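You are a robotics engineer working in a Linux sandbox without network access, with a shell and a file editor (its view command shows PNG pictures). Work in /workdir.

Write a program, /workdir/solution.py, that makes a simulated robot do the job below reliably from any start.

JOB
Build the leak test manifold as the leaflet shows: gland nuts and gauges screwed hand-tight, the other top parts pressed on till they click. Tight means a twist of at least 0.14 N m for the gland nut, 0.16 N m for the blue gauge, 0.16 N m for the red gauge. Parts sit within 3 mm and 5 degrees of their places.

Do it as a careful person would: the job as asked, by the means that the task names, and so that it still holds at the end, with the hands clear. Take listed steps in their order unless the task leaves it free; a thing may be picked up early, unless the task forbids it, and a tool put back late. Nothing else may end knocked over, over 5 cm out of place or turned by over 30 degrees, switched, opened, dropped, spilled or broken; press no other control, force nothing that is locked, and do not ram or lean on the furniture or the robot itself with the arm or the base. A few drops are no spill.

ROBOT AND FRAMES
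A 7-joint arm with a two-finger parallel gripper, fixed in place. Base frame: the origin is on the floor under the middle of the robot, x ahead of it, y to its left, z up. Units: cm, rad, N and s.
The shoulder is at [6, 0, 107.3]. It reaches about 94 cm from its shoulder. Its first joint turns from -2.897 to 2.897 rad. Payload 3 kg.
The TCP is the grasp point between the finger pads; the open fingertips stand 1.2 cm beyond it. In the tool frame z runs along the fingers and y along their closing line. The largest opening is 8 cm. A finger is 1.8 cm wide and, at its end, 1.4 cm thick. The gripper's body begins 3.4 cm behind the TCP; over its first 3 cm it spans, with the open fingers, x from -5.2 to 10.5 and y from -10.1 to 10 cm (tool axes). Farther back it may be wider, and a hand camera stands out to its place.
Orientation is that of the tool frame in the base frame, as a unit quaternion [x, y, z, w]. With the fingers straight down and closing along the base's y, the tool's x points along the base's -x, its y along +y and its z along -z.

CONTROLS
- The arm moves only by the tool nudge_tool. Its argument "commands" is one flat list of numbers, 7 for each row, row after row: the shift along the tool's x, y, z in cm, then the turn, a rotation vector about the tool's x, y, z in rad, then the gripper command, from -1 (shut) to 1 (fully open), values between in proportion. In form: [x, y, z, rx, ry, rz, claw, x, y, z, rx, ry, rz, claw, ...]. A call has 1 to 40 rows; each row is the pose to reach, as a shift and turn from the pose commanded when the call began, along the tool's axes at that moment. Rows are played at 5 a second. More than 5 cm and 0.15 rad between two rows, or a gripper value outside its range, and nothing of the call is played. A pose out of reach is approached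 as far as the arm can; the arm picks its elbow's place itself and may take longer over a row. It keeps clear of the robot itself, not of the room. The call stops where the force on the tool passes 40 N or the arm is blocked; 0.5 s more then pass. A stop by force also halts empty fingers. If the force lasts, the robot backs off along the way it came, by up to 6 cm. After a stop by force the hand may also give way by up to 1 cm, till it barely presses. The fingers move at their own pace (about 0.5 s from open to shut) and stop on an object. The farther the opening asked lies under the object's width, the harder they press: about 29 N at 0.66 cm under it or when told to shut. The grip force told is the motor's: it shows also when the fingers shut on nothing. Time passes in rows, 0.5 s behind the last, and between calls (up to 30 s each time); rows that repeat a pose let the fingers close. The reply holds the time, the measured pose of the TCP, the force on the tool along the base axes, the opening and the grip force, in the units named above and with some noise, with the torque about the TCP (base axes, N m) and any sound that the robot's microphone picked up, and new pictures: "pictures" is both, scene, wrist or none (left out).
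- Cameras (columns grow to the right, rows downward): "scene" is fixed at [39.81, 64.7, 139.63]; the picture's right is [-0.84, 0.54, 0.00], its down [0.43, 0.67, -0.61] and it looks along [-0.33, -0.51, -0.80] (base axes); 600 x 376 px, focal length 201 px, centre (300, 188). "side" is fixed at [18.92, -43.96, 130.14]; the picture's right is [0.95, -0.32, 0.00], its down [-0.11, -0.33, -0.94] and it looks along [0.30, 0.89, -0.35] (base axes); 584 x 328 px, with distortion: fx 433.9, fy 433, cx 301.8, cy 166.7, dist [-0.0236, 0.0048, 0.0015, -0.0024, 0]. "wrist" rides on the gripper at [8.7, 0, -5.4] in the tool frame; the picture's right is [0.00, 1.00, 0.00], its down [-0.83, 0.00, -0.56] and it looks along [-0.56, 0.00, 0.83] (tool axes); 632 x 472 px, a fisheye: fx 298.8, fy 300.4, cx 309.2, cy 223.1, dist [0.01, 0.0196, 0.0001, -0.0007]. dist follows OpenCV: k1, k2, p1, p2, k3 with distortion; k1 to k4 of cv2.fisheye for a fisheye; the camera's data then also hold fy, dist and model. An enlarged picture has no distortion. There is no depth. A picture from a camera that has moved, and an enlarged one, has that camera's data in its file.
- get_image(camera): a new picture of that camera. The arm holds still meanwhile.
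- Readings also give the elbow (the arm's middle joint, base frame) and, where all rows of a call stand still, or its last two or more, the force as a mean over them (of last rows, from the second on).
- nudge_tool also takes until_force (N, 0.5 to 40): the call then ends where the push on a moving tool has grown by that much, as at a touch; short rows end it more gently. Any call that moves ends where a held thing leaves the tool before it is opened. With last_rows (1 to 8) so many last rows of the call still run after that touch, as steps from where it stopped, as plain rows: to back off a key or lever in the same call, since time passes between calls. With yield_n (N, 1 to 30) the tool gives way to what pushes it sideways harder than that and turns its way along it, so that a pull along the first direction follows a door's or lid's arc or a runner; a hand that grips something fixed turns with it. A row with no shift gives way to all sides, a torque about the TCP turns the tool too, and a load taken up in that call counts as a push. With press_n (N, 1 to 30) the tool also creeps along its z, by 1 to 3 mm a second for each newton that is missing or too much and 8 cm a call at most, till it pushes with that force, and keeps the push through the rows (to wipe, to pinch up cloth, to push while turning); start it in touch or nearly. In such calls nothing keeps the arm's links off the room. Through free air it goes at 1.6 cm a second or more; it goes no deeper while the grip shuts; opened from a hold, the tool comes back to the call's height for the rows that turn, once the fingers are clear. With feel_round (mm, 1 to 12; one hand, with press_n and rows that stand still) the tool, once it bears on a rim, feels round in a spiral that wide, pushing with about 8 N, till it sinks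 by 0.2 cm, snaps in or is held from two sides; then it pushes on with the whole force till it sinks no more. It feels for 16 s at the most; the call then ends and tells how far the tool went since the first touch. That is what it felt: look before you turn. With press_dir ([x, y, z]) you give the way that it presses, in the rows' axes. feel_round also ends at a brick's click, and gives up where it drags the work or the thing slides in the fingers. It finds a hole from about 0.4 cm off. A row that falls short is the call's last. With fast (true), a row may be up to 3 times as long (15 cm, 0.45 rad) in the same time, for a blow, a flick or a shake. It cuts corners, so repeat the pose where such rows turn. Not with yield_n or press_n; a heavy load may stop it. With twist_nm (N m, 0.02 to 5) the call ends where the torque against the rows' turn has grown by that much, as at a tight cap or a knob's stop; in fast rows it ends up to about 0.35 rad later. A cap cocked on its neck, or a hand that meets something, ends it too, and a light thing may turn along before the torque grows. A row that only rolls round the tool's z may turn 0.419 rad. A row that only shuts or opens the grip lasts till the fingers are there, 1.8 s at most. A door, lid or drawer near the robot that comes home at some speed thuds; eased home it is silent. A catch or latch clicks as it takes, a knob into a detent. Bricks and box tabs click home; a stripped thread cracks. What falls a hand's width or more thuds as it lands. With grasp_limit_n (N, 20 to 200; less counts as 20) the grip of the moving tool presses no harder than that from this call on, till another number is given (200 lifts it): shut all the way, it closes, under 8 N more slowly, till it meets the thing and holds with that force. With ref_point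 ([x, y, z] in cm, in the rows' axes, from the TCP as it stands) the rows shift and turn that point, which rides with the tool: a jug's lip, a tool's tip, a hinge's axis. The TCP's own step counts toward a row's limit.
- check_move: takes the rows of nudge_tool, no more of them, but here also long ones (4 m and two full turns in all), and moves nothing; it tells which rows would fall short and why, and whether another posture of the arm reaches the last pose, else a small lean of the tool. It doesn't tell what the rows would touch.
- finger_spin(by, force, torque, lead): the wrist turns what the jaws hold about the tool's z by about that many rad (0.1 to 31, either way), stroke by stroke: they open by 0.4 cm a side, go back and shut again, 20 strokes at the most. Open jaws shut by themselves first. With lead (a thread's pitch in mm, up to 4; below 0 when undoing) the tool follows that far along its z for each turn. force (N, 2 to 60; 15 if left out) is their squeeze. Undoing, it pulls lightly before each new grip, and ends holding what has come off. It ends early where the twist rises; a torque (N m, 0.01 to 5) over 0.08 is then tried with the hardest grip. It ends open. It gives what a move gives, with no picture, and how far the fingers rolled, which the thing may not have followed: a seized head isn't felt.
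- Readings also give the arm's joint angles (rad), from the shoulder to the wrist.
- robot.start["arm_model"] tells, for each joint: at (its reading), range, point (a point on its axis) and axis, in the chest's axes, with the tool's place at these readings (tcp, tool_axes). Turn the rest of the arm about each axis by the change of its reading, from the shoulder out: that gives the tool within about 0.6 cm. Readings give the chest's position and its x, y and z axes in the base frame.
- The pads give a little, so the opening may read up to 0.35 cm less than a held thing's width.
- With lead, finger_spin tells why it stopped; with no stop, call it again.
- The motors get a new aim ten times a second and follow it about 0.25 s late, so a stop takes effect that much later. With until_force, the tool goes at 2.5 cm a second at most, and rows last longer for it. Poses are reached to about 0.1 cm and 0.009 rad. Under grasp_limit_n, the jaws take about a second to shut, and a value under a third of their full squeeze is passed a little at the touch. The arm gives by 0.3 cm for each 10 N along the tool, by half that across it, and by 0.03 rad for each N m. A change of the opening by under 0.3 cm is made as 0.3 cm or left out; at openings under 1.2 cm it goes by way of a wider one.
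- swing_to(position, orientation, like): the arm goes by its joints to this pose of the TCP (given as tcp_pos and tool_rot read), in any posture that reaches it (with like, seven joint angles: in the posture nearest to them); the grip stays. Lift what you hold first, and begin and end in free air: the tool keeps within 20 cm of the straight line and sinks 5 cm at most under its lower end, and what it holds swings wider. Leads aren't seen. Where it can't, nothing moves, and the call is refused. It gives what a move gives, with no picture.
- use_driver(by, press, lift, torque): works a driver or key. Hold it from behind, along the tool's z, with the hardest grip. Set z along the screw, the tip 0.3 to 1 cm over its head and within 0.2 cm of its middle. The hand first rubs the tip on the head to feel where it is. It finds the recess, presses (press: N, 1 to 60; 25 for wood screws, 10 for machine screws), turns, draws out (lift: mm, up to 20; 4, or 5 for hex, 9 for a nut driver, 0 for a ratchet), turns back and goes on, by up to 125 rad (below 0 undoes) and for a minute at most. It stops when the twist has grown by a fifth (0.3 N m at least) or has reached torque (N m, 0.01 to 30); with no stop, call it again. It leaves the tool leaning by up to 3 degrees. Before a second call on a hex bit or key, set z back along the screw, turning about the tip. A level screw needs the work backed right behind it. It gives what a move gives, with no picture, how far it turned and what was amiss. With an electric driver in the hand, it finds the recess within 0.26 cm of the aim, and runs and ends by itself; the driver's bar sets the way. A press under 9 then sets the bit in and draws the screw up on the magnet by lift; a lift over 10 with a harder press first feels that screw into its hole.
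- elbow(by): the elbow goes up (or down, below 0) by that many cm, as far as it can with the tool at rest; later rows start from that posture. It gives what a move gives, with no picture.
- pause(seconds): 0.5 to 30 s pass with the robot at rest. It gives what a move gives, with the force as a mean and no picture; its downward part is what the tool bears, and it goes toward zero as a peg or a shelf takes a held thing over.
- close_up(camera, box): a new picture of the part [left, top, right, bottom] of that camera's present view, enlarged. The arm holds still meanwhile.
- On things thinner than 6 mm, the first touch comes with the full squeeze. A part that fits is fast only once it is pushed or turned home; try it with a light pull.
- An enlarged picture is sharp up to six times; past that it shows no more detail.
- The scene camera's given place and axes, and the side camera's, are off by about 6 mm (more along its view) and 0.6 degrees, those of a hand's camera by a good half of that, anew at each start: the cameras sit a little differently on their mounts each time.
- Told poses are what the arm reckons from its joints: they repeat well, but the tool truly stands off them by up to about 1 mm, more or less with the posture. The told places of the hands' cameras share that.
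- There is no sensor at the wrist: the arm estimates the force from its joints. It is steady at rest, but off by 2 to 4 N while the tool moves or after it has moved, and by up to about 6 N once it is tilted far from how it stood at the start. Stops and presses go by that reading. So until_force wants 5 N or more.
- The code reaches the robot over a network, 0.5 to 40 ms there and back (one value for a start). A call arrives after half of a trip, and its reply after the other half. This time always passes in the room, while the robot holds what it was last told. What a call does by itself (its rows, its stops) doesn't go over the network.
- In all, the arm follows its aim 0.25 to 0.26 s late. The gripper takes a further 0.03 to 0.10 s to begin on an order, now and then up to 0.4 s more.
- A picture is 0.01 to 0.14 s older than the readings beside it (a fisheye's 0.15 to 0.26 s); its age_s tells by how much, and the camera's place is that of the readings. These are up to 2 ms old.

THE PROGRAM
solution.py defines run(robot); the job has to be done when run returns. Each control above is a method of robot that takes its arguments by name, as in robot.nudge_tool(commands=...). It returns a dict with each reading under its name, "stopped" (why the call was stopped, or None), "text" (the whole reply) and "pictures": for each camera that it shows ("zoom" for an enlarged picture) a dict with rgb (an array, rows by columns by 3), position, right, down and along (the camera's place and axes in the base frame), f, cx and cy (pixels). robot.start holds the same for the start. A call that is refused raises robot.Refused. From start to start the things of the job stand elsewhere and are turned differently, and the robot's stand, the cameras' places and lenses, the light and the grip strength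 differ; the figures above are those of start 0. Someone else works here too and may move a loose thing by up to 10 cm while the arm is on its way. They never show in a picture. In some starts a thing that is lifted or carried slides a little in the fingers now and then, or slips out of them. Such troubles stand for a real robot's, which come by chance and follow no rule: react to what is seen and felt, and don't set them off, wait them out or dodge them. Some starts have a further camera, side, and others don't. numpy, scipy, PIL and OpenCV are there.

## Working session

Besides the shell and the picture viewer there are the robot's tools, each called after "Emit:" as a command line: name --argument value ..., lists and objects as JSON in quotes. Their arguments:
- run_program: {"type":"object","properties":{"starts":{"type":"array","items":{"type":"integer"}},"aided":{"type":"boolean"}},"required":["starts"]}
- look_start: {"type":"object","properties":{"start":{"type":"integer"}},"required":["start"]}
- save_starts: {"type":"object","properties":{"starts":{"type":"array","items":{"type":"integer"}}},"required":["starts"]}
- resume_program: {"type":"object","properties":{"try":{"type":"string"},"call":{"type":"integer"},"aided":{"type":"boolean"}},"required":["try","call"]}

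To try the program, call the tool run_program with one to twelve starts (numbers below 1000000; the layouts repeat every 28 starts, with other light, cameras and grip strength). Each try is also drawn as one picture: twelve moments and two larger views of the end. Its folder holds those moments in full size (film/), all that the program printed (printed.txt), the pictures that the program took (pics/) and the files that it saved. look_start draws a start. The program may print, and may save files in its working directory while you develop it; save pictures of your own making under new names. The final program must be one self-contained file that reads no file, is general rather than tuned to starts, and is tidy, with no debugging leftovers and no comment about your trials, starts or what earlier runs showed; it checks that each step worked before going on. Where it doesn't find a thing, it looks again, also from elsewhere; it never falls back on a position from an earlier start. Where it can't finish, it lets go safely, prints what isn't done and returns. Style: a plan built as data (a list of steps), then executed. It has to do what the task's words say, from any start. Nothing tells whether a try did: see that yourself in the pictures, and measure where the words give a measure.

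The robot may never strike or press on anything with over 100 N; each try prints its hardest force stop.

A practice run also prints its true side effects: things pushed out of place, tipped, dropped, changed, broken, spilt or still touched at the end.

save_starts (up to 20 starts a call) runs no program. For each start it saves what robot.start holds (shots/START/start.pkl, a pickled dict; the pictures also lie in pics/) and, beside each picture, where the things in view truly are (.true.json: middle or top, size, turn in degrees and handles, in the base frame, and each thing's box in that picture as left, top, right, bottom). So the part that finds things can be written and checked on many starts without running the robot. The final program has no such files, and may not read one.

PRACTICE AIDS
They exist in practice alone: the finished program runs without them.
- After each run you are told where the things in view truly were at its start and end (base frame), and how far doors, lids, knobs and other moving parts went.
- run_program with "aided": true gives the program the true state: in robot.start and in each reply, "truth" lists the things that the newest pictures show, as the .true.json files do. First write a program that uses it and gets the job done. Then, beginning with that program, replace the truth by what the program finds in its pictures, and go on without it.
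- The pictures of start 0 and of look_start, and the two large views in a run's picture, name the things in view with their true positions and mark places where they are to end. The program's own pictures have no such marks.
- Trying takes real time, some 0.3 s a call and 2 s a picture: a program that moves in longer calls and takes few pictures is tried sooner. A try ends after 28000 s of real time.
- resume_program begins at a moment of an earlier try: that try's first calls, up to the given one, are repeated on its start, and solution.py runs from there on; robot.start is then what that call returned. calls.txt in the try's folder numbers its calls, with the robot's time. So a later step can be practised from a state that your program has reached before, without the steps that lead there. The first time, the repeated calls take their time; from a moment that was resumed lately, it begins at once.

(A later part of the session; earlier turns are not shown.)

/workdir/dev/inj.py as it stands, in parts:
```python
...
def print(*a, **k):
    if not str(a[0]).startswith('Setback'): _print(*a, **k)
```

```bash
cd /workdir/dev && cat p1_arm.py && cat p90_hand.py
```

```text
class Arm:
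    """The robot's moves, given as poses of the TCP in the base frame."""

    def __init__(self, robot):
        self.robot = robot
        self.state = robot.start
        self.opening, self.clicked = 8.0, False
        self.mount = np.zeros(6)
        model = robot.start["arm_model"]
        points, axes = np.array(model["point"]), np.array(model["axis"])
        tool = np.array(model["tool_axes"]).T
        self.shoulder = points[0] + robot.start["chest position"]
        self.upper = np.linalg.norm(points[3] - points[1])
        self.fore = np.linalg.norm(points[4] - points[3])
        self.length = self.upper + self.fore
        self.fore_skew = angle_between(points[4] - points[3], axes[4])
        wrist = (points[5] - model["tcp"]) @ tool
        self.hand_length, self.wrist_offset = -wrist[2], np.hypot(wrist[0], wrist[1])
        self.roll_zero = wrap(model["at"][6] - np.arctan2(-wrist[1], wrist[0]))
        self.ranges = np.array(model["range"])
        self.lens = robot.start["pictures"]["wrist"]
        camera = View(self.lens)
        self.camera_at = (camera.origin - self.position) @ tool
        self.camera_axes = tool.T @ camera.axes

    @property
    def position(self):
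        return np.array(self.state["tcp_pos"], float)

    @property
    def axes(self):
        return Rotation.from_quat(self.state["tool_rot"]).as_matrix()

    def posture(self, position, axes):
        """Elbow-up posture for poses: elbow, wrist, stretch left, the wrist's bend, its forward part and its roll."""
        z = axes[..., 2]
        toward = unit((position - self.shoulder) * [1, 1, 0])
        fore_axis = unit(toward - UP)
        for _ in range(5):
            # A wrist that is nearly straight stays untwisted, as the elbow takes over the sideways lean.
            straight = 1.2 * np.clip(1 - angle_between(fore_axis, z) / 0.9, 0, 1)[..., None]
            lead = fore_axis + straight * np.cross(z, np.cross(UP, toward))
            back = -unit(lead - dot(lead, z)[..., None] * z)
            wrist = position - self.hand_length * z + self.wrist_offset * back
            span = np.linalg.norm(wrist - self.shoulder, axis=-1)
            out = unit(wrist - self.shoulder)
            over = unit(UP - out[..., 2:] * out)
            cosine = (span ** 2 + self.fore ** 2 - self.upper ** 2) / (2 * span * self.fore)
            dip = np.arccos(np.clip(cosine, -1.0, 1.0))[..., None]
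            elbow = wrist - self.fore * (np.cos(dip) * out - np.sin(dip) * over)
            fore_axis = np.cos(dip + self.fore_skew) * out - np.sin(dip + self.fore_skew) * over
        roll = self.roll_zero + np.arctan2(-dot(back, axes[..., 1]), dot(back, axes[..., 0]))
        middle, side = self.ranges[6].mean(), np.cross(out, over)
        forward, sideways = dot(z, np.cross(fore_axis, side)), dot(z, side)
        return dict(elbow=elbow, wrist=wrist, stretch=self.length - span, span=span,
                    bend=angle_between(fore_axis, z), forward=forward + 0.3 * np.abs(sideways),
                    roll=middle + wrap(roll - middle))

    def strain(self, positions, axes):
        """How near poses are to the arm's limits, also on the way up from them: 0 at ease, infinite beyond them."""
        pose, (low, high) = self.posture(positions, axes), self.ranges[6]
        lifted = pose["wrist"] + np.maximum(PLATE + 9 - positions[..., 2:], 0) * UP
        spare = self.length - np.linalg.norm(lifted - self.shoulder, axis=-1)
        stretch = np.minimum(pose["stretch"] - 0.6, spare - 0.35)
        room = np.stack([stretch / 4.4, (pose["span"] - 21) / 8, (pose["forward"] + 0.2) / 0.6,
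                         (2.25 - pose["bend"]) / 0.3, (pose["roll"] - low + 0.3) / 0.8,
                         (high + 0.3 - pose["roll"]) / 0.8], -1)
        return np.where(room.min(-1) < 0, np.inf, np.clip(1 - room, 0, 1) ** 2 @ [1, 3, 1, 1, 1, 1])

    def reaching(self, tips, axes):
        """The pose with the fingertips here and these axes, leant toward the shoulder as far as the reach asks."""
        pivot = unit(np.cross(tips - self.shoulder, UP))
        leant = np.array([turn(lean * pivot) @ axes for lean in np.arange(0.0, 0.5, 0.005)])
        positions = tips - TIP * leant[:, :, 2]
        least = np.argmax(self.posture(positions, leant)["stretch"] > 0.85)
        return positions[least], leant[least]

    def path(self, start, goal, step):
        """Poses from start to goal; far goals are reached round the shoulder, with the wrist's roll in its range."""
        (p0, r0), (p1, r1) = start, goal
        lean = swing(r0[:, 2], r1[:, 2])
        rest = (turn(lean) @ r0).T @ r1
        spin = bearing(rest[:, 0])
        a, b = p0 - self.shoulder, p1 - self.shoulder
        sweep = wrap(bearing(b) - bearing(a))
        roll, reading = self.posture(p0, r0)["roll"], self.state["joint angles"][6]
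        if abs(wrap(roll - reading)) < 0.8:
            roll = reading + wrap(roll - reading)
        if turn_size(r0, r1) > 0.3 or abs(sweep) > 0.3:
            spin += 2 * np.pi * np.round((self.posture(p1, r1)["roll"] - roll - sweep - spin) / (2 * np.pi))
        length = max(np.linalg.norm(b - a), abs(sweep) * max(np.hypot(*a[:2]), np.hypot(*b[:2])))
        count = int(np.ceil(max(length / step, np.hypot(np.linalg.norm(lean), spin) / 0.105, 1)))
        poses = []
        for t in np.arange(1, count + 1) / count:
            p = p0 + t * (p1 - p0)
            if abs(sweep) > 0.3:
                radius = (1 - t) * np.hypot(*a[:2]) + t * np.hypot(*b[:2])
                p[:2] = (self.shoulder + radius * heading(bearing(a) + t * sweep))[:2]
            poses.append((p, turn(t * lean) @ r0 @ turn([0.0, 0.0, t * spin])))
        return poses

    def note(self, reply):
        self.state, heard = reply, str(reply.get("heard"))
        self.clicked = (self.clicked or "snap" in heard) and "pop" not in heard
        return reply["stopped"]

    def play(self, poses, **options):
        """Goes through these poses; tells why it stopped, if it did."""
        p0, r0 = self.position, self.axes
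        rows = [[*((p - p0) @ r0), *Rotation.from_matrix(r0.T @ r).as_rotvec(), self.opening / 4 - 1] for p, r in poses]
        return self.note(self.robot.nudge_tool(commands=np.ravel(rows).tolist(), **options))

    def stay(self, rows, **options):
        return self.play([(self.position, self.axes)] * rows, **options)

    def move(self, position, axes=None, step=3.5, **options):
        """Goes to a pose; tells why it didn't get there, if so."""
        goal, misses = (position, self.axes if axes is None else axes), 0
        while misses < 3:
            poses = self.path((self.position, self.axes), goal, step)
            rows = (poses + poses[-1:])[:28]
            if self.play(rows, **options):
                return self.state["stopped"]
            if np.linalg.norm(self.position - rows[-1][0]) > 0.6 or turn_size(self.axes, rows[-1][1]) > 0.04:
                misses += 1
            elif len(poses) < 28:
                return None
        return "the arm fell short"

    def settle(self, position, axes):
        """Takes out what is left of the way to a pose."""
        for _ in range(3):
            if np.linalg.norm(self.position - position) > 0.04 or turn_size(self.axes, axes) > 0.01:
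                self.move(position, axes, 1.0)

    def set_jaws(self, opening):
        """Gives the opening that the fingers have reached."""
        self.opening = opening
        self.stay(3, grasp_limit_n=40)
        return self.state["width"]

    def press(self, rows, force, **options):
        """Pushes straight down, however the hand leans."""
        return self.stay(rows, press_n=force, press_dir=(-UP @ self.axes).tolist(), **options)

    def lift_elbow(self):
        return self.note(self.robot.elbow(by=10))

    def unwind(self, position, axes):
        """Swings to a pose in the posture with the first joint turned toward it."""
        like = [bearing(position - self.shoulder), 0.0, 0.0, *self.state["joint angles"][3:]]
        orientation = Rotation.from_matrix(axes).as_quat()
        return self.note(self.robot.swing_to(position=position.tolist(), orientation=orientation.tolist(), like=like))

    def spin(self, angle, pitch, torque):
        """Turns what is between the fingers along a thread; gives how far they have turned, and why they stopped."""
        turned, stopped = 0.0, None
        for _ in range(6):
            if not stopped and turned < abs(angle) - 0.5:
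                by = np.sign(angle) * min(abs(angle) - turned, 25.0)
                stopped = self.note(self.robot.finger_spin(by=by, lead=np.sign(angle) * pitch, torque=torque))
                self.opening, turned = self.state["width"], turned + abs(self.state["fingers rolled"])
        return turned, stopped

    def camera(self):
        """The hand's camera where it is told to be now, without a picture."""
        axes = self.axes @ self.camera_axes
        return View(dict(self.lens, position=self.position + self.axes @ self.camera_at,
                         right=axes[:, 0], down=axes[:, 1], along=axes[:, 2]), self.mount)

    def look(self):
        return View(self.robot.get_image(camera="wrist")["pictures"]["wrist"], self.mount)

    def zoom(self, points):
        """An enlarged picture that holds these points."""
        lens = self.camera()
        pixels = lens.project(points).reshape(-1, 2)
        size = np.array(self.lens["rgb"].shape[1::-1])
        half = np.clip(np.ptp(pixels, axis=0).max() / 2 + 7, size[0] / 12, size[1] / 2 - 1)
        middle = np.clip((pixels.min(0) + pixels.max(0)) / 2, half, size - half)
        box = [int(round(v)) for v in (*(middle - half), *(middle + half))]
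        picture = self.robot.close_up(camera="wrist", box=box)["pictures"]["zoom"]
        return View(dict(picture, lens=lens.picture), self.mount)


TOUCH = 7.0
# With the hand this far out, the upper arm stands upright, and the shoulder can turn without moving the rest.
UPRIGHT = 56.0


class Setback(Exception):
    """Something has gone another way than planned."""


class Blocked(Setback):
    """The arm hasn't got where it was to go."""


class Failure(Exception):
    """The job can't be finished."""


class Hand:
    """Moves the arm about the bench and handles the loose parts."""

    def __init__(self, arm, bench):
        self.arm, self.bench, self.planner = arm, bench, Planner(arm, bench)
        self.held, self.width, self.misses, self.aim = None, 0.0, 0, (arm.position, arm.axes)

    def check(self, stopped=None):
        """Makes sure that a move has ended as planned, and that what was held still is, in the same way."""
        width = self.arm.state["width"]
        if self.held is not None and width < 0.3:
            kind, self.held = self.held.kind, None
            self.bench.lost[kind] = self.arm.position
            raise Setback(f"the {kind.name} has slipped out")
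        if self.held is not None and abs(width - self.width) > 0.6:
            self.width = width
            raise Setback(f"the {self.held.kind.name} has shifted in the fingers")
        if stopped:
            self.planner.shunned.append(self.aim)
            raise Blocked(stopped)

    def travel(self, position, axes):
        """Goes to a pose. An arm that is wound round at the shoulder is first set right, high over the bench."""
        arm, toward = self.arm, bearing(self.arm.position - self.arm.shoulder)
        if abs(arm.state["joint angles"][0] - toward) > 1.6:
            high = np.r_[(arm.shoulder + UPRIGHT * heading(toward))[:2], BENCH + 36], hand_down(toward + 0.8)
            with suppress(Blocked):
                self.go(*high)
            if arm.position[2] > BENCH + 24:
                self.check(arm.unwind(*high))
        self.go(position, axes)

    def go(self, position, axes):
        """Goes up, across and down to a pose, if need be by way of a place over the mat."""
        arm, planner, self.aim = self.arm, self.planner, (position, axes)
        load = fingers(arm.opening) if self.held is None else np.vstack([fingers(self.width), self.held.skin()])
        here = arm.position, arm.axes
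        legs = planner.route(here, self.aim, load)
        for hub in [] if legs else planner.hubs():
            first, second = planner.route(here, hub, load), planner.route(hub, self.aim, load)
            if first and second:
                legs = first + second
                break
        self.check(not legs and "no free way for the arm")
        for p, r in legs:
            if np.linalg.norm(p - arm.position) > 0.3 or turn_size(r, arm.axes) > 0.02:
                self.check(arm.move(p, r))
        if arm.state["elbow"][2] < arm.posture(position, axes)["elbow"][2] - 4.0:
            self.check(arm.lift_elbow())

    def come_over(self, position, axes, height, gap):
        """Travels to this height over a pose and comes down to a gap over it, or to a touch just short of that."""
        arm = self.arm
        self.travel(position + height * UP, axes)
        if arm.move(position + gap * UP, axes, 0.5, until_force=TOUCH + 3):
            gap, wanted = arm.position[2] + 0.05 - position[2], gap
            self.check(gap > wanted + 0.3 and "something is in the way")
        arm.settle(position + gap * UP, axes)
        self.check()

    def lower(self, position, axes, step=0.15):
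        """Comes down gently to a pose; tells whether it touched something first."""
        touched = self.arm.move(position, axes, step, until_force=TOUCH)
        self.check()
        return bool(touched)

    def rise(self, height):
        """Goes straight up, as far as the arm reaches, and gently at first; what is stuck fast is let go."""
        arm, goal = self.arm, self.arm.position + height * UP
        if arm.opening < 0.3:
            arm.move(arm.position + min(height, 1.0) * UP, step=0.3, until_force=2 * TOUCH)
            if arm.state["stopped"] and arm.state["width"] > 0.3:
                self.let_go()
                raise Setback("the fingers have hold of something that is stuck")
            self.check()
        arm.move(goal, step=2.0)
        self.check()

    def let_go(self):
        self.held = None
        self.arm.set_jaws(min(self.arm.state["width"] + PLAY, 8.0))

    def take_back(self, part):
        """Shuts the fingers where the part that they last held may still be; tells whether they have it."""
        arm = self.arm
        if abs(arm.set_jaws(0.0) - self.width) > 0.35:
            self.let_go()
            return False
        self.held = Part(part.kind, [0.0, 0.0, arm.position[2] - part.centre[2]], arm.axes.T @ part.axes)
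        return True

    def pick(self, part, move):
        arm, grip = self.arm, move.grip
        self.misses += 1
        arm.opening = grip.opening
        self.come_over(move.position, move.axes, part.kind.size + 2.0, 0.0)
        self.width = arm.set_jaws(0.0)
        if abs(self.width - grip.width + 0.15) > 0.4:
            arm.set_jaws(grip.opening)
            raise Setback(f"the fingers have missed the {part.kind.name}")
        self.bench.forget(part)
        self.held, self.misses = grip.held.moved((move.position - arm.position) @ arm.axes * [1, 0, 1]), 0
        self.rise(2.0)

    def pose_for(self, goals):
        pose = self.planner.placing(self.held, goals, self.width + PLAY, self.bench.things(), self.arm.axes, 0.3)
        if pose is None:
            raise Setback(f"no way to put the {self.held.kind.name} down")
        return pose[1:]

    def set_down(self, goals):
        position, axes = self.pose_for(goals)
        self.travel(position + 2.5 * UP, axes)
        if not self.lower(position + 0.6 * UP, axes, 0.5):
            self.lower(position - 0.35 * UP, axes)
        part = self.held.carried(self.arm.position, self.arm.axes)
        self.bench.loose.append(Part(part.kind, part.centre, part.axes, 0.5))
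        self.let_go()
        self.rise(part.kind.size + 2.0)

    def put_aside(self, choice):
        """Sets what is held down at a free spot, other than the best few that choice passes over."""
        part = self.held.carried(self.arm.position, self.arm.axes)
        spots = self.planner.free_spots(part)
        if not spots:
            raise Setback("no free spot on the mat")
        spots = spots[choice % len(spots):]
        self.set_down(self.planner.standing(part.kind, spots) + self.planner.resting(part.kind, spots))

    def shove(self, part, start, axes, shift):
        """Pushes a part to a roomier place with the shut fingers."""
        arm = self.arm
        arm.opening, self.misses = 0.0, 0
        self.come_over(start, axes, part.kind.size + 2.0, 0.0)
        arm.move(start + shift, axes, 0.3, until_force=TOUCH + 5)
        self.bench.forget(part)
        self.bench.loose.append(part.moved(arm.position - start))
        arm.move(arm.position - 0.3 * unit(shift))
        self.rise(part.kind.size + 2.0)

    def shift(self, part):
        """Brings a part to where it is easier to take, by a push if no grip will do; tells whether there was a way."""
        move = self.planner.regrasping(part)
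        push = (not move or self.misses > 2) and self.planner.shoving(part)
        if push:
            self.shove(part, *push)
        elif move:
            self.pick(part, move)
            self.set_down(move.goals)
        return bool(push or move)
```

```bash
cd /workdir/dev && cat dbg.py && cat build.sh && sed -n 330,392p ../runs/035_start2025/calls.txt | tr '\n' ';'
```

```text
import pickle, time, traceback, os
RESUME = None
Frame.local = lambda self, points: (points - self.place) @ self.axes
LOG = open('log.txt', 'w'); T0 = time.time(); SHOTS = []; TRUTH = [None]; CALLS = [0]; CKPT = {}
np.set_printoptions(precision=2, suppress=True, linewidth=220)
def log(*a): print(*a, file=LOG, flush=True)
STD = {'stopped','text','clock','tcp_pos','tool_rot','ft_force','ft_torque','width','grip_force','joint angles','elbow','chest position','chest axes','pictures','truth',"joints allow a turn about the tool's z of",'mean force','stops so far'}
class Spy:
    def __init__(self, robot): self.r = robot; self.start = robot.start; self.Refused = robot.Refused
    def __getattr__(self, name):
        def call(**k):
            try: s = getattr(self.r, name)(**k)
            except self.Refused as e: log('REFUSED', name, e); raise
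            CALLS[0] += 1
            if s.get('truth') is not None: TRUTH[0] = s['truth']
            if 'tcp_pos' in s and name != 'get_image':
                o = {x: v for x, v in k.items() if x not in ('commands', 'grasp_limit_n')}
                ex = {x[:14]: v for x, v in s.items() if x not in STD and 'stopped' not in x}
                if o or s['stopped'] or ex or 'grasp_limit_n' in k and k['commands'][-1] < -.99: log('     #%d' % CALLS[0], name[:5], *('%s=%s' % (x[:7], np.round(v, 2)) for x, v in o.items()), s['tcp_pos'], 'F', s['ft_force'], 'w', s['width'], (s['stopped'] or '').replace('stopped in row', 'row').replace('the force on the tool changed by as much as was asked', 'TOUCH').split('; the commanded')[0][:110], ex or '')
            return s
        return call
def nearest(kind, centre):
    c = [t for t in TRUTH[0] or [] if t['name'] == kind.name]
    return min(c, key=lambda t: np.linalg.norm(t['centre'] - centre), default=None)
def hook(cls, name, before=None, after=None):
    f = getattr(cls, name)
    def g(self, *a, **k):
        if before: before(self, *a, **k)
        r = f(self, *a, **k)
        if after: after(self, r, *a, **k)
        return r
    setattr(cls, name, g)
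def where(j, p): return '%s z%.2f tilt %d q%.2f' % (j.bench.manifold.local(p.centre)[:2].round(1), p.centre[2], np.degrees(p.tilt), p.quality)
def err(p):
    t = nearest(p.kind, p.centre)
    return t and 'err %s tilt %s' % (p.centre - t['centre'], t['tilt']) or ''
def a_inspect(j, r, guess, *a, **k): log('  inspect', guess.kind.name, r and where(j, r), 'moved %.1f' % np.linalg.norm(r.centre - guess.centre) if r else 'at ' + where(j, guess), 'was tilt %d' % np.degrees(guess.tilt) if r and abs(r.tilt - guess.tilt) > .4 else '', r and err(r))
def b_pick(j, part, m): log('  pick pitch %d lean %d cost %.1f w %.2f' % (np.degrees(m.grip.pitch), np.degrees(angle_between(m.axes[:, 2], -UP)), m.cost, m.grip.width), 'held', m.grip.held.centre, 'rough' * (m.grip.met is not m.grip.held))
def a_zoom(arm, v, *a, **k):
    SHOTS.append(dict(mount=arm.mount, truth=TRUTH[0], tcp=(arm.position, arm.axes), call=CALLS[0], step=STEP[0], by=[f.name for f in traceback.extract_stack()[-11:-2] if f.name != 'g'], bench=state_of(JOB[0].bench) if STEP[0] >= 0 else None))
    ok, b = cv2.imencode('.jpg', v.rgb, [cv2.IMWRITE_JPEG_QUALITY, 98, cv2.IMWRITE_JPEG_SAMPLING_FACTOR, cv2.IMWRITE_JPEG_SAMPLING_FACTOR_444]); SHOTS[-1]['pic'] = dict(v.picture, rgb=b, lens=dict(v.picture['lens'], rgb=np.zeros((1, 1, 3), np.uint8)))
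JOB = [None]; STEP = [-1]
def plain(o):
    if isinstance(o, Kind): return ('Kind', o.name)
    if isinstance(o, Step): return ('Step', PLAN.index(o))
    if isinstance(o, (Part, Solid, Frame)): return (type(o).__name__, {k: plain(v) for k, v in o.__dict__.items() if k != 'solids'})
    if isinstance(o, dict): return {plain(k): v for k, v in o.items()}
    return [plain(x) for x in o] if isinstance(o, list) else o
def rich(o):
    if isinstance(o, tuple) and isinstance(o[0], str):
        if o[0] == 'Kind': return next(k for k in KINDS if k.name == o[1])
        if o[0] == 'Step': return PLAN[o[1]]
        x = object.__new__(globals()[o[0]]); x.__dict__.update({k: rich(v) for k, v in o[1].items()}); return x
    if isinstance(o, dict): return {rich(k): v for k, v in o.items()}
    return [rich(x) for x in o] if isinstance(o, list) else o
def state_of(b): return pickle.dumps({k: plain(v) for k, v in b.__dict__.items()})
def b_step(j, s):
    STEP[0] = PLAN.index(s)
    log('== %d %s call %d clock %s real %d' % (STEP[0], s.kind.name, CALLS[0], j.arm.state['clock'], time.time() - T0))
    CKPT[STEP[0]] = pickle.dumps(dict(call=CALLS[0], mount=j.arm.mount, opening=j.arm.opening, state={k: v for k, v in j.arm.state.items() if k != 'pictures'}, bench=pickle.loads(state_of(j.bench))))
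hook(Job, '__init__', after=lambda j, r, *a: JOB.__setitem__(0, j))
hook(Eye, 'inspect', after=a_inspect); hook(Hand, 'pick', b_pick); hook(Arm, 'zoom', after=a_zoom)
hook(Eye, 'get_bearings', after=lambda j, r: log('bearings', j.arm.mount.round(3), j.bench.manifold.place, round(j.bench.manifold.yaw, 3), len(j.bench.loose), [(p.kind.name, where(j, p)) for p in j.bench.loose if p.quality < .3], 'lacking', [(k.name, j.bench.lacking(k)) for k in KINDS if j.bench.lacking(k)], 'shoulder', j.bench.manifold.local(j.arm.shoulder)))
hook(Job, 'carry_out', b_step)
hook(Arm, 'unwind', lambda a, p, r: log('  unwind from', a.position, np.array(a.state['joint angles']), 'to', p), lambda a, r, *x: log('  unwound', r, a.position, np.array(a.state['joint angles'])))
hook(Setback, '__init__', lambda e, *a: log('  !!', *a)); hook(Failure, '__init__', lambda e, *a: log('  !!!!', *a))
hook(Eye, 'filling', after=lambda j, r, *a: log('  filling %.3f' % r))
hook(Eye, 'face', after=lambda j, r, *a, **k: r or log('  no vantage'))
hook(Eye, 'scan', after=lambda j, r, c, *a, **k: log('  scan', j.bench.manifold.local(c)[:2].round(1), *a, [(k.name, j.bench.lacking(k)) for k in KINDS if j.bench.lacking(k)], [(p.kind.name, where(j, p), err(p)) for p in j.bench.loose if j.bench.on_plate(p)]))
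for c, ns in ((Job, ('insert', 'screw', 'click', 'stand', 'recover', 'make_room')), (Hand, ('set_down', 'shove', 'put_aside'))):
    for n in ns: hook(c, n, lambda j, *a, n=n, **k: log('  ' + n))
_match = match_manifold
def match_manifold(view, frame, span):
    r = _match(view, frame, span)
    if span == 4.0: log('match %.2f' % r[0], (r[1].place - frame.place).round(1))
    return r
_run = run
def run(robot):
    spy = Spy(robot); start = robot.start
    try:
        if RESUME is None: _run(spy)
        else:
            d = pickle.load(open('/workdir/runs/%s/shots.pkl' % RESUME[0], 'rb')); c = pickle.loads(d['ckpt'][RESUME[1]])
            spy.start = start = d['start']; j = Job(spy, PLAN); CALLS[0] = c['call']
            j.arm.mount, j.arm.opening, j.arm.state = c['mount'], c['opening'], c['state']
            j.bench.__dict__.update({k: rich(v) for k, v in c['bench'].items()})
            for step in PLAN[RESUME[1]:RESUME[2]]: j.carry_out(step)
            j.finish()
    except Exception: log(traceback.format_exc()); raise
    finally:
        log('end real %d' % (time.time() - T0)); b = JOB[0].bench
        pickle.dump(dict(shots=SHOTS, manifold=(b.manifold.place, b.manifold.yaw), ckpt=CKPT, start=dict(start)), open('shots.pkl', 'wb'))
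#!/bin/bash
cd /workdir; cat dev/p[0-9]*.py > dev/lib.py; cat dev/lib.py "$@" > solution.py; python3 -m py_compile solution.py
330 776.3 s nudge_tool;331 777.2 s nudge_tool;332 778.6 s nudge_tool;333 780.2 s nudge_tool;334 782.3 s nudge_tool;335 784.5 s nudge_tool;336 786.0 s nudge_tool;337 787.5 s nudge_tool;338 788.7 s nudge_tool;339 791.2 s nudge_tool;340 791.3 s close_up;341 797.1 s nudge_tool;342 800.0 s nudge_tool;343 801.0 s nudge_tool;344 801.9 s nudge_tool;345 802.9 s nudge_tool;346 804.2 s nudge_tool;347 805.7 s nudge_tool;348 806.7 s nudge_tool;349 807.9 s nudge_tool;350 810.2 s nudge_tool;351 811.1 s nudge_tool;352 812.4 s nudge_tool;353 813.4 s nudge_tool;354 814.3 s nudge_tool;355 815.2 s nudge_tool;356 817.2 s nudge_tool;357 818.5 s nudge_tool;358 819.7 s nudge_tool;359 820.6 s nudge_tool;360 821.6 s nudge_tool;361 889.2 s finger_spin;362 890.6 s nudge_tool;363 893.6 s nudge_tool;364 893.6 s close_up;365 902.5 s nudge_tool;366 905.4 s nudge_tool;367 906.4 s nudge_tool;368 907.7 s nudge_tool;369 909.2 s nudge_tool;370 910.2 s nudge_tool;371 911.6 s nudge_tool;372 917.8 s nudge_tool;373 921.9 s nudge_tool;374 923.0 s nudge_tool;375 924.6 s nudge_tool;376 926.7 s nudge_tool;377 928.1 s nudge_tool;378 929.4 s nudge_tool;379 930.6 s nudge_tool;380 930.6 s close_up;381 935.1 s nudge_tool;382 938.0 s nudge_tool;383 939.0 s nudge_tool;384 939.9 s nudge_tool;385 941.3 s nudge_tool;386 942.8 s nudge_tool;387 943.7 s nudge_tool;388 948.5 s nudge_tool;389 950.9 s elbow;390 952.4 s nudge_tool;391 954.4 s nudge_tool;392 955.7 s nudge_tool;
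```

```bash
cd /workdir && cat > solution.py <<'EOF'
import numpy as np
def show(s):
    print({k:(np.round(v,2).tolist() if isinstance(v,(list,float)) else v) for k,v in s.items() if k in ('stopped','clock','tcp_pos','tool_rot','ft_force','ft_torque','width','grip_force','fingers rolled','strokes','heard','joint angles')})
def run(robot):
    show(robot.start)
    t=0
    s=robot.finger_spin(by=25.0,lead=1.5,torque=0.25); show(s); t+=s['fingers rolled']
    s=robot.finger_spin(by=min(30-t,25.0),lead=1.5,torque=0.25); show(s); print(s['text'])
    s=robot.finger_spin(by=10,lead=1.5,torque=0.25); show(s)
EOF
grep -h "finge by" runs/0{26,27,28,29,30}_*/log.txt | grep -v "by=25.*{'fingers rolled.*'strokes': 9}" | sed 's/.*finge //' | cut -c1-230 | awk 'length>0' | grep -v "twist at the wrist rose" | grep -i "[a-z] [a-z]* [a-z]* [a-z]* " | head -40
```

```text
by=-25.0 lead=-1.5 torque=0.5 [56.67, 45.9, 91.43] F [1.3, 2.2, -1.6] w 2.56 it has come off its thread and is still held {'fingers rolled': -4.887, 'strokes': 2}
by=-25.0 lead=-1.5 torque=0.5 [41.54, 31.6, 91.24] F [-1.2, -1.0, -1.0] w 2.57 it has come off its thread and is still held {'fingers rolled': -5.934, 'strokes': 3}
by=12.55 lead=1.5 torque=0.25 [77.25, 37.89, 92.47] F [-9.7, -4.6, -1.3] w 5.1 the wrist has no room to roll {'fingers rolled': 0.0, 'strokes': 0}
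by=-20.45 lead=-1.5 torque=0.5 [77.25, 37.89, 92.46] F [-10.6, -6.0, -0.6] w 5.1 the wrist has no room to roll {'fingers rolled': 0.0, 'strokes': 0}
```

Emit:
resume_program --try "035_start2025" --call 427

```text
start 2025: the program ran to its end; ended at 1123 s after 3 calls; force stops 0; side effects: tm gauge red is still touched; picture: runs/036_start2025/film.png
truly, at the start (base frame, cm): valve seat middle [8.1, 50.1, 84.8], turned 81.0 degrees; valve spindle middle [-2.5, 62.5, 85.9], turned -25.0 degrees; valve seat middle [0.2, 53.4, 84.8], turned -29.0 degrees; valve spindle middle [25.3, 31.8, 85.9], turned -76.0 degrees; valve seat middle [16.6, 48.2, 84.8], turned -44.0 degrees; valve spindle middle [19.6, 51.8, 85.9], turned 88.0 degrees; gauze strainer middle [-7.9, 63.4, 85.3], turned 13.0 degrees; gland nut middle [4.0, 66.7, 84.9], turned -75.0 degrees; gland nut middle [21.5, 73.0, 84.9], turned 72.0 degrees; gland nut middle [-3.7, 75.9, 84.9], turned 130.0 degrees; sight ring middle [-4.4, 68.0, 84.9], turned -41.0 degrees; safety vent middle [26.3, 70.0, 84.9], turned 160.0 degrees; blue gauge middle [34.9, 55.6, 86.4], turned -52.0 degrees; red gauge middle [44.5, 44.5, 86.6], turned 46.0 degrees; blue coupler middle [3.7, 75.3, 85.4], turned 66.0 degrees; red coupler middle [3.7, 58.6, 85.5], turned -79.0 degrees
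truly, at the end (base frame, cm): valve seat middle [23.8, 56.4, 87.4], turned 88.0 degrees; valve spindle middle [11.1, 69.1, 89.7], turned -23.0 degrees; valve seat middle [17.5, 62.7, 87.4], turned -28.0 degrees; valve spindle middle [23.9, 56.4, 89.7], turned -76.0 degrees; valve seat middle [11.1, 69.1, 87.4], turned -43.0 degrees; valve spindle middle [17.5, 62.7, 89.7], turned 88.0 degrees; gauze strainer middle [21.5, 66.6, 87.9], turned 13.0 degrees; gland nut middle [17.5, 62.7, 89.3], turned -96.0 degrees; gland nut middle [23.8, 56.4, 89.3], turned 70.0 degrees; gland nut middle [11.1, 69.1, 89.3], turned 135.0 degrees; sight ring middle [21.4, 66.7, 89.3], turned -58.0 degrees; safety vent middle [20.7, 59.5, 89.6], turned 99.0 degrees; blue gauge middle [17.3, 70.8, 89.9], turned -48.0 degrees; red gauge middle [25.5, 62.6, 90.1], turned -9.0 degrees; blue coupler middle [3.7, 75.3, 85.4], turned 66.0 degrees; red coupler middle [3.7, 58.6, 85.5], turned -79.0 degrees
{'stopped': None, 'clock': 1028.1, 'tcp_pos': [25.47, 62.52, 92.89], 'tool_rot': [-0.13, 0.99, 0.0, 0.0], 'ft_force': [-3.1, 1.4, 0.9], 'ft_torque': [-0.2, -0.22, -0.2], 'width': 6.32, 'grip_force': 0.1, 'joint angles': [1.92, 0.62, -0.75, 1.76, 0.5, 0.96, 0.7]}
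{'stopped': None, 'clock': 1089.8, 'tcp_pos': [25.59, 62.37, 92.55], 'tool_rot': [0.66, 0.76, 0.0, 0.0], 'ft_force': [-2.2, 1.2, 0.4], 'ft_torque': [-0.31, -0.13, -0.13], 'width': 6.53, 'grip_force': 0.2, 'joint angles': [2.27, 1.13, -1.36, 1.71, 1.14, 1.32, 2.1], 'fingers rolled': 10.68, 'strokes': 10}
{'stopped': 'the arm has no room for the strokes', 'clock': 1106.7, 'tcp_pos': [25.59, 62.37, 92.55], 'tool_rot': [0.66, 0.76, 0.0, 0.0], 'ft_force': [-2.3, 1.5, 0.3], 'ft_torque': [-0.34, -0.17, -0.11], 'width': 5.14, 'grip_force': 17.9, 'joint angles': [2.27, 1.13, -1.36, 1.71, 1.14, 1.32, 2.1], 'fingers rolled': 0.0, 'strokes': 3}
clock: 1106.7
tcp_pos: [25.59, 62.37, 92.55]
tool_rot: [0.656, 0.755, 0.002, 0.002]
ft_force: [-2.3, 1.5, 0.3]
ft_torque: [-0.34, -0.17, -0.11]
width: 5.14
grip_force: 17.9
joint angles: [2.274, 1.129, -1.363, 1.71, 1.145, 1.321, 2.096]
elbow: [-6.8, 27.61, 119.3]
chest position: [0.01, -0.01, 107.29]
chest axes: [[1.0, 0.0, 0.0], [0.0, 1.0, 0.0], [0.0, 0.0, 1.0]]
fingers rolled: 0.0
strokes: 3
stopped: the arm has no room for the strokes
{'stopped': 'the arm has no room for the strokes', 'clock': 1122.5, 'tcp_pos': [25.59, 62.37, 92.55], 'tool_rot': [0.66, 0.76, 0.0, 0.0], 'ft_force': [-2.1, 1.4, 0.4], 'ft_torque': [-0.3, -0.12, -0.12], 'width': 5.14, 'grip_force': 18.0, 'joint angles': [2.27, 1.13, -1.36, 1.71, 1.14, 1.32, 2.1], 'fingers rolled': 0.0, 'strokes': 3}
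```

```bash
cd /workdir && cat > solution.py <<'EOF'
import numpy as np
def show(t,s):
    print(t,*[(np.round(v,2).tolist() if isinstance(v,(list,float)) else v) for k,v in s.items() if k in ('stopped','clock','tcp_pos','width','fingers rolled','strokes','joint angles','elbow')])
def run(robot):
    show('start',robot.start)
    s=robot.finger_spin(by=25.0,lead=1.5,torque=0.25); show('spin',s)
    s=robot.finger_spin(by=19,lead=1.5,torque=0.25); show('spin',s)
    s=robot.nudge_tool(commands=[0,0,0,0,0,0,6.5/4-1]*3); show('open',s)
    s=robot.elbow(by=10); show('elbow',s)
    s=robot.elbow(by=10); show('elbow',s)
    s=robot.finger_spin(by=4,lead=1.5,torque=0.25); show('spin',s)
    s=robot.elbow(by=20); show('elbow',s)
    s=robot.finger_spin(by=10,lead=1.5,torque=0.25); show('spin',s)
EOF
```

```text
(no output)
```

Emit:
resume_program --try "035_start2025" --call 427

```text
start 2025: the program ran to its end; ended at 1143 s after 8 calls; force stops 0; side effects: tm gauge red is still touched; picture: runs/037_start2025/film.png
truly, at the start (base frame, cm): valve seat middle [8.1, 50.1, 84.8], turned 81.0 degrees; valve spindle middle [-2.5, 62.5, 85.9], turned -25.0 degrees; valve seat middle [0.2, 53.4, 84.8], turned -29.0 degrees; valve spindle middle [25.3, 31.8, 85.9], turned -76.0 degrees; valve seat middle [16.6, 48.2, 84.8], turned -44.0 degrees; valve spindle middle [19.6, 51.8, 85.9], turned 88.0 degrees; gauze strainer middle [-7.9, 63.4, 85.3], turned 13.0 degrees; gland nut middle [4.0, 66.7, 84.9], turned -75.0 degrees; gland nut middle [21.5, 73.0, 84.9], turned 72.0 degrees; gland nut middle [-3.7, 75.9, 84.9], turned 130.0 degrees; sight ring middle [-4.4, 68.0, 84.9], turned -41.0 degrees; safety vent middle [26.3, 70.0, 84.9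], turned 160.0 degrees; blue gauge middle [34.9, 55.6, 86.4], turned -52.0 degrees; red gauge middle [44.5, 44.5, 86.6], turned 46.0 degrees; blue coupler middle [3.7, 75.3, 85.4], turned 66.0 degrees; red coupler middle [3.7, 58.6, 85.5], turned -79.0 degrees
truly, at the end (base frame, cm): valve spindle middle [11.1, 69.1, 89.7], turned -23.0 degrees; valve spindle middle [23.9, 56.4, 89.7], turned -76.0 degrees; valve spindle middle [17.5, 62.7, 89.7], turned 88.0 degrees; gland nut middle [17.5, 62.7, 89.3], turned -96.0 degrees; gland nut middle [23.8, 56.4, 89.3], turned 70.0 degrees; gland nut middle [11.1, 69.1, 89.3], turned 135.0 degrees; sight ring middle [21.4, 66.7, 89.3], turned -58.0 degrees; safety vent middle [20.7, 59.5, 89.6], turned 99.0 degrees; blue gauge middle [17.3, 70.8, 89.9], turned -48.0 degrees; red gauge middle [25.5, 62.6, 90.1], turned -9.0 degrees; blue coupler middle [3.7, 75.3, 85.4], turned 66.0 degrees; red coupler middle [3.7, 58.6, 85.5], turned -79.0 degrees; blue handwheel middle [11.0, 53.8, 85.2], turned -124.0 degrees; yellow handwheel middle [10.3, 62.5, 85.2], turned -156.0 degrees; red handwheel middle [20.5, 42.2, 85.2], turned -22.0 degrees; gauge rack middle [35.0, 45.6, 85.0], turned -45.0 degrees
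start None 1028.1 [25.47, 62.52, 92.89] 6.32 [1.92, 0.62, -0.75, 1.76, 0.5, 0.96, 0.7] [3.4, 23.7, 129.61]
spin None 1089.8 [25.59, 62.37, 92.55] 6.53 [2.27, 1.13, -1.36, 1.71, 1.14, 1.32, 2.1] [-6.8, 27.61, 119.3] 10.68 10
spin the arm has no room for the strokes 1106.7 [25.59, 62.37, 92.55] 5.14 [2.27, 1.13, -1.36, 1.71, 1.14, 1.32, 2.1] [-6.8, 27.61, 119.3] 0.0 3
open None 1108.2 [25.59, 62.37, 92.54] 6.53 [2.27, 1.13, -1.36, 1.71, 1.14, 1.32, 2.1] [-6.8, 27.61, 119.3]
elbow None 1109.0 [25.59, 62.37, 92.55] 6.53 [2.27, 1.13, -1.36, 1.71, 1.14, 1.32, 2.1] [-6.8, 27.61, 119.3]
elbow None 1109.9 [25.59, 62.37, 92.55] 6.53 [2.27, 1.13, -1.36, 1.71, 1.14, 1.32, 2.1] [-6.8, 27.61, 119.3]
spin the arm has no room for the strokes 1127.0 [25.59, 62.37, 92.54] 5.14 [2.27, 1.13, -1.36, 1.71, 1.14, 1.32, 2.1] [-6.8, 27.61, 119.3] 0.0 3
elbow None 1127.8 [25.59, 62.37, 92.54] 5.12 [2.27, 1.13, -1.36, 1.71, 1.14, 1.32, 2.1] [-6.8, 27.61, 119.3]
spin the arm has no room for the strokes 1143.1 [25.59, 62.37, 92.55] 5.14 [2.27, 1.13, -1.36, 1.71, 1.14, 1.32, 2.1] [-6.8, 27.61, 119.3] 0.0 3
```

```bash
cd /workdir && cat > solution.py <<'EOF'
import numpy as np
def show(t,s):
    print(t,*[(np.round(v,2).tolist() if isinstance(v,(list,float)) else v) for k,v in s.items() if k in ('stopped','clock','tcp_pos','width','fingers rolled','strokes','joint angles','elbow')])
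def run(robot):
    show('start',robot.start)
    s=robot.elbow(by=10); show('elbow',s)
    for k in range(8):
        s=robot.finger_spin(by=2.5,lead=1.5,torque=0.25); show('spin',s)
        if s['stopped']: break
        if k in (3,5): s=robot.elbow(by=10); show('elbow',s)
EOF
grep -h "finge by=25" runs/0{26,27,28,29,30}_*/log.txt | sed 's/.*{//' | sort | uniq -c | sort -k1nr | head -50 | awk '{printf "%s: %s/%s | ", $1,$4,$6}'
```

```text
9: 16.406,/6} | 9: 17.104,/6} | 8: 15.882,/6} | 8: 16.232,/6} | 8: 16.581,/6} | 8: 16.93,/6} | 8: 18.012,/8} | 7: 17.453,/7} | 7: 18.326,/7} | 6: 16.755,/6} | 6: 17.628,/7} | 6: 18.431,/8} | 6: 18.5,/7} | 6: 18.535,/8} | 4: 17.279,/7} | 4: 17.977,/7} | 4: 18.151,/7} | 4: 18.483,/8} | 4: 18.518,/8} | 4: 18.675,/8} | 4: 18.692,/8} | 4: 18.71,/8} | 3: 16.057,/6} | 3: 17.802,/7} | 3: 18.186,/8} | 3: 18.413,/8} | 3: 18.78,/8} | 2: 18.361,/8} | 2: 18.396,/8} | 2: 18.5,/8} | 2: 18.588,/8} | 2: 18.675,/7} | 2: 18.745,/8} | 2: 18.762,/8} | 1: 0.0,/0} | 1: 11.188,/8} | 1: 15.708,/6} | 1: 17.82,/8} | 1: 17.837,/8} | 1: 17.994,/8} | 1: 18.343,/8} | 1: 18.57,/8} | 1: 18.605,/8} | 1: 19.548,/7} | 
```

Emit:
resume_program --try "035_start2025" --call 427

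```text
start 2025: the program ran to its end; ended at 1173 s after 11 calls; force stops 0; side effects: none; picture: runs/038_start2025/film.png
truly, at the start (base frame, cm): valve seat middle [8.1, 50.1, 84.8], turned 81.0 degrees; valve spindle middle [-2.5, 62.5, 85.9], turned -25.0 degrees; valve seat middle [0.2, 53.4, 84.8], turned -29.0 degrees; valve spindle middle [25.3, 31.8, 85.9], turned -76.0 degrees; valve seat middle [16.6, 48.2, 84.8], turned -44.0 degrees; valve spindle middle [19.6, 51.8, 85.9], turned 88.0 degrees; gauze strainer middle [-7.9, 63.4, 85.3], turned 13.0 degrees; gland nut middle [4.0, 66.7, 84.9], turned -75.0 degrees; gland nut middle [21.5, 73.0, 84.9], turned 72.0 degrees; gland nut middle [-3.7, 75.9, 84.9], turned 130.0 degrees; sight ring middle [-4.4, 68.0, 84.9], turned -41.0 degrees; safety vent middle [26.3, 70.0, 84.9], turned 160.0 degrees; blue gauge middle [34.9, 55.6, 86.4], turned -52.0 degrees; red gauge middle [44.5, 44.5, 86.6], turned 46.0 degrees; blue coupler middle [3.7, 75.3, 85.4], turned 66.0 degrees; red coupler middle [3.7, 58.6, 85.5], turned -79.0 degrees
truly, at the end (base frame, cm): valve spindle middle [11.1, 69.1, 89.7], turned -23.0 degrees; valve spindle middle [23.9, 56.4, 89.7], turned -76.0 degrees; valve spindle middle [17.5, 62.7, 89.7], turned 88.0 degrees; gland nut middle [17.5, 62.7, 89.3], turned -96.0 degrees; gland nut middle [23.8, 56.4, 89.3], turned 70.0 degrees; gland nut middle [11.1, 69.1, 89.3], turned 135.0 degrees; sight ring middle [21.4, 66.7, 89.3], turned -58.0 degrees; safety vent middle [20.7, 59.5, 89.6], turned 99.0 degrees; blue gauge middle [17.3, 70.8, 89.9], turned -48.0 degrees; red gauge middle [25.5, 62.6, 89.9], turned -124.0 degrees; blue coupler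 middle [3.7, 75.3, 85.4], turned 66.0 degrees; red coupler middle [3.7, 58.6, 85.5], turned -79.0 degrees; blue handwheel middle [11.0, 53.8, 85.2], turned -124.0 degrees; yellow handwheel middle [10.3, 62.5, 85.2], turned -156.0 degrees; red handwheel middle [20.5, 42.2, 85.2], turned -22.0 degrees; gauge rack middle [35.0, 45.6, 85.0], turned -45.0 degrees
start None 1028.1 [25.47, 62.52, 92.89] 6.32 [1.92, 0.62, -0.75, 1.76, 0.5, 0.96, 0.7] [3.4, 23.7, 129.61]
elbow None 1029.3 [25.53, 62.51, 92.91] 6.32 [1.64, 0.52, -0.42, 1.78, 0.26, 0.9, 0.84] [7.8, 22.3, 131.1]
spin None 1044.6 [25.36, 62.5, 92.91] 6.53 [1.48, 0.49, -0.24, 1.78, 0.15, 0.89, 1.3] [9.8, 21.6, 131.5] 2.5 2
spin None 1059.6 [25.45, 62.47, 92.81] 6.53 [1.43, 0.48, -0.18, 1.78, 0.12, 0.88, 1.7] [10.5, 21.43, 131.5] 2.5 2
spin None 1074.5 [25.52, 62.47, 92.73] 6.51 [1.5, 0.49, -0.26, 1.79, 0.17, 0.88, 2.05] [9.6, 21.7, 131.41] 2.5 2
spin None 1096.5 [25.5, 62.52, 92.66] 6.51 [1.33, 0.47, -0.07, 1.8, 0.04, 0.85, 1.48] [11.7, 20.9, 131.7] 2.5 3
elbow None 1097.3 [25.5, 62.52, 92.66] 6.51 [1.33, 0.47, -0.07, 1.8, 0.04, 0.85, 1.48] [11.7, 20.9, 131.7]
spin None 1119.3 [25.43, 62.54, 92.62] 6.51 [1.17, 0.48, 0.11, 1.8, -0.06, 0.86, 0.91] [13.71, 20.4, 131.61] 2.5 3
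spin None 1135.5 [25.45, 62.52, 92.51] 6.53 [1.19, 0.48, 0.09, 1.8, -0.05, 0.85, 1.28] [13.39, 20.41, 131.7] 2.5 2
elbow None 1136.3 [25.45, 62.52, 92.51] 6.53 [1.19, 0.48, 0.09, 1.8, -0.05, 0.85, 1.28] [13.42, 20.5, 131.7]
spin None 1150.7 [25.52, 62.48, 92.48] 6.53 [1.22, 0.47, 0.06, 1.81, -0.04, 0.84, 1.66] [13.1, 20.52, 131.69] 2.5 2
spin the twist at the wrist rose to the torque asked for 1172.6 [25.45, 62.56, 92.46] 6.59 [0.97, 0.5, 0.34, 1.8, -0.22, 0.87, 0.25] [16.19, 19.7, 131.3] 1.52 3
```

View /workdir/runs/037_start2025/film.png

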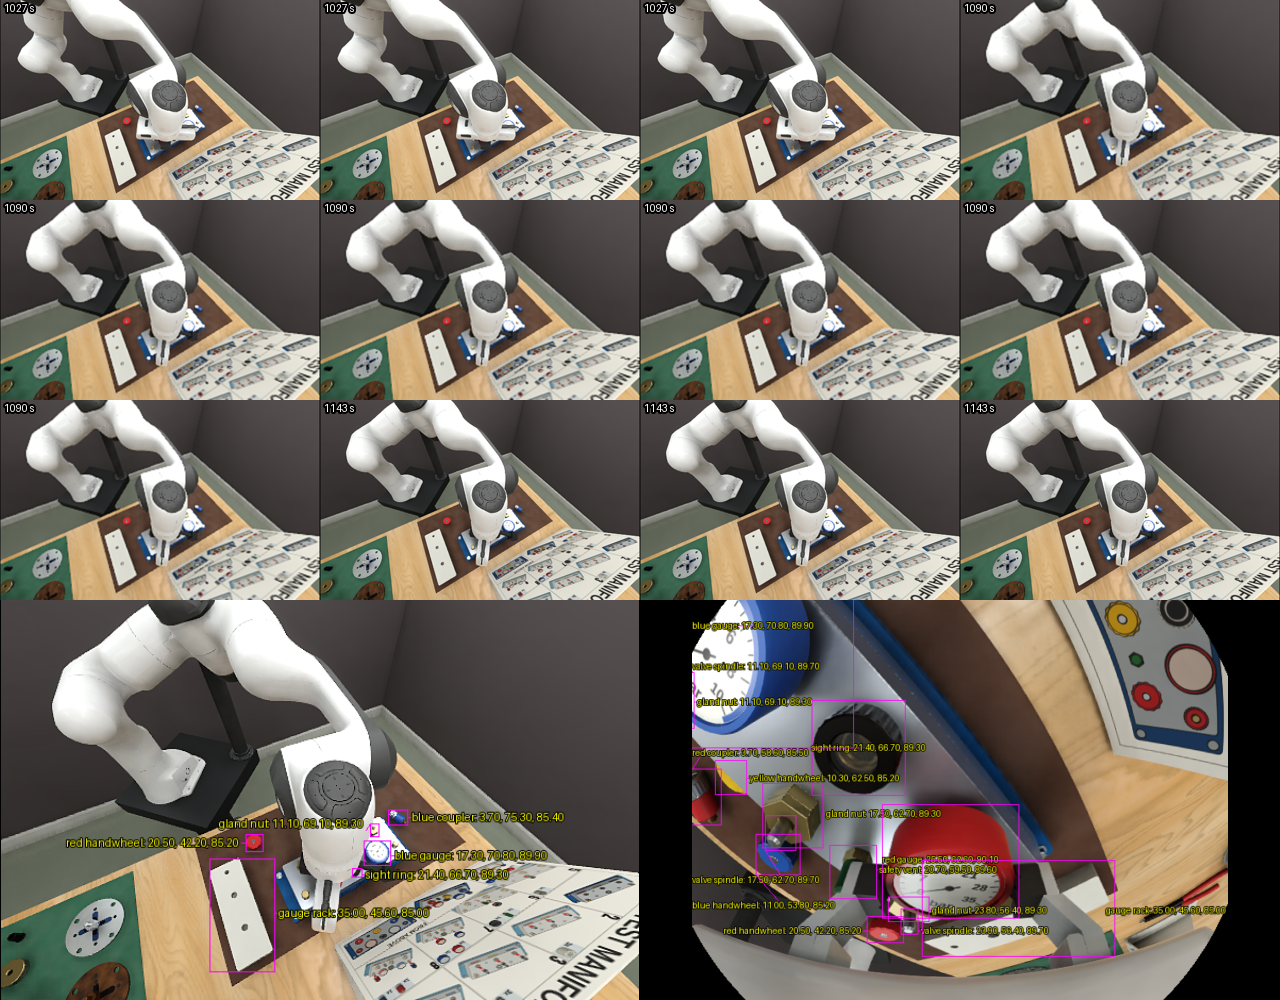

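```bash
cd /workdir && cat > solution.py <<'EOF'
import numpy as np
def show(t,s):
    print(t,*[(np.round(v,2).tolist() if isinstance(v,(list,float)) else v) for k,v in s.items() if k in ('stopped','clock','tcp_pos','width','fingers rolled','strokes','joint angles','elbow')])
def run(robot):
    s=robot.finger_spin(by=25.0,lead=1.5,torque=0.25); show('spin',s)
    g=6.5/4-1
    s=robot.nudge_tool(commands=[v for k in range(1,16) for v in (0,0,0,0,0,-.1*k,g)]); show('roll',s)
    s=robot.elbow(by=10); show('elbow',s)
    s=robot.elbow(by=10); show('elbow',s)
    s=robot.elbow(by=10); show('elbow',s)
    s=robot.finger_spin(by=-6.0,lead=-1.5,torque=0.5); show('spin',s)
    for k in range(4):
        s=robot.elbow(by=10); show('elbow',s)
        s=robot.finger_spin(by=5.0,lead=1.5,torque=0.25); show('spin',s)
        if s['stopped']: break
EOF
```

```text
(no output)
```

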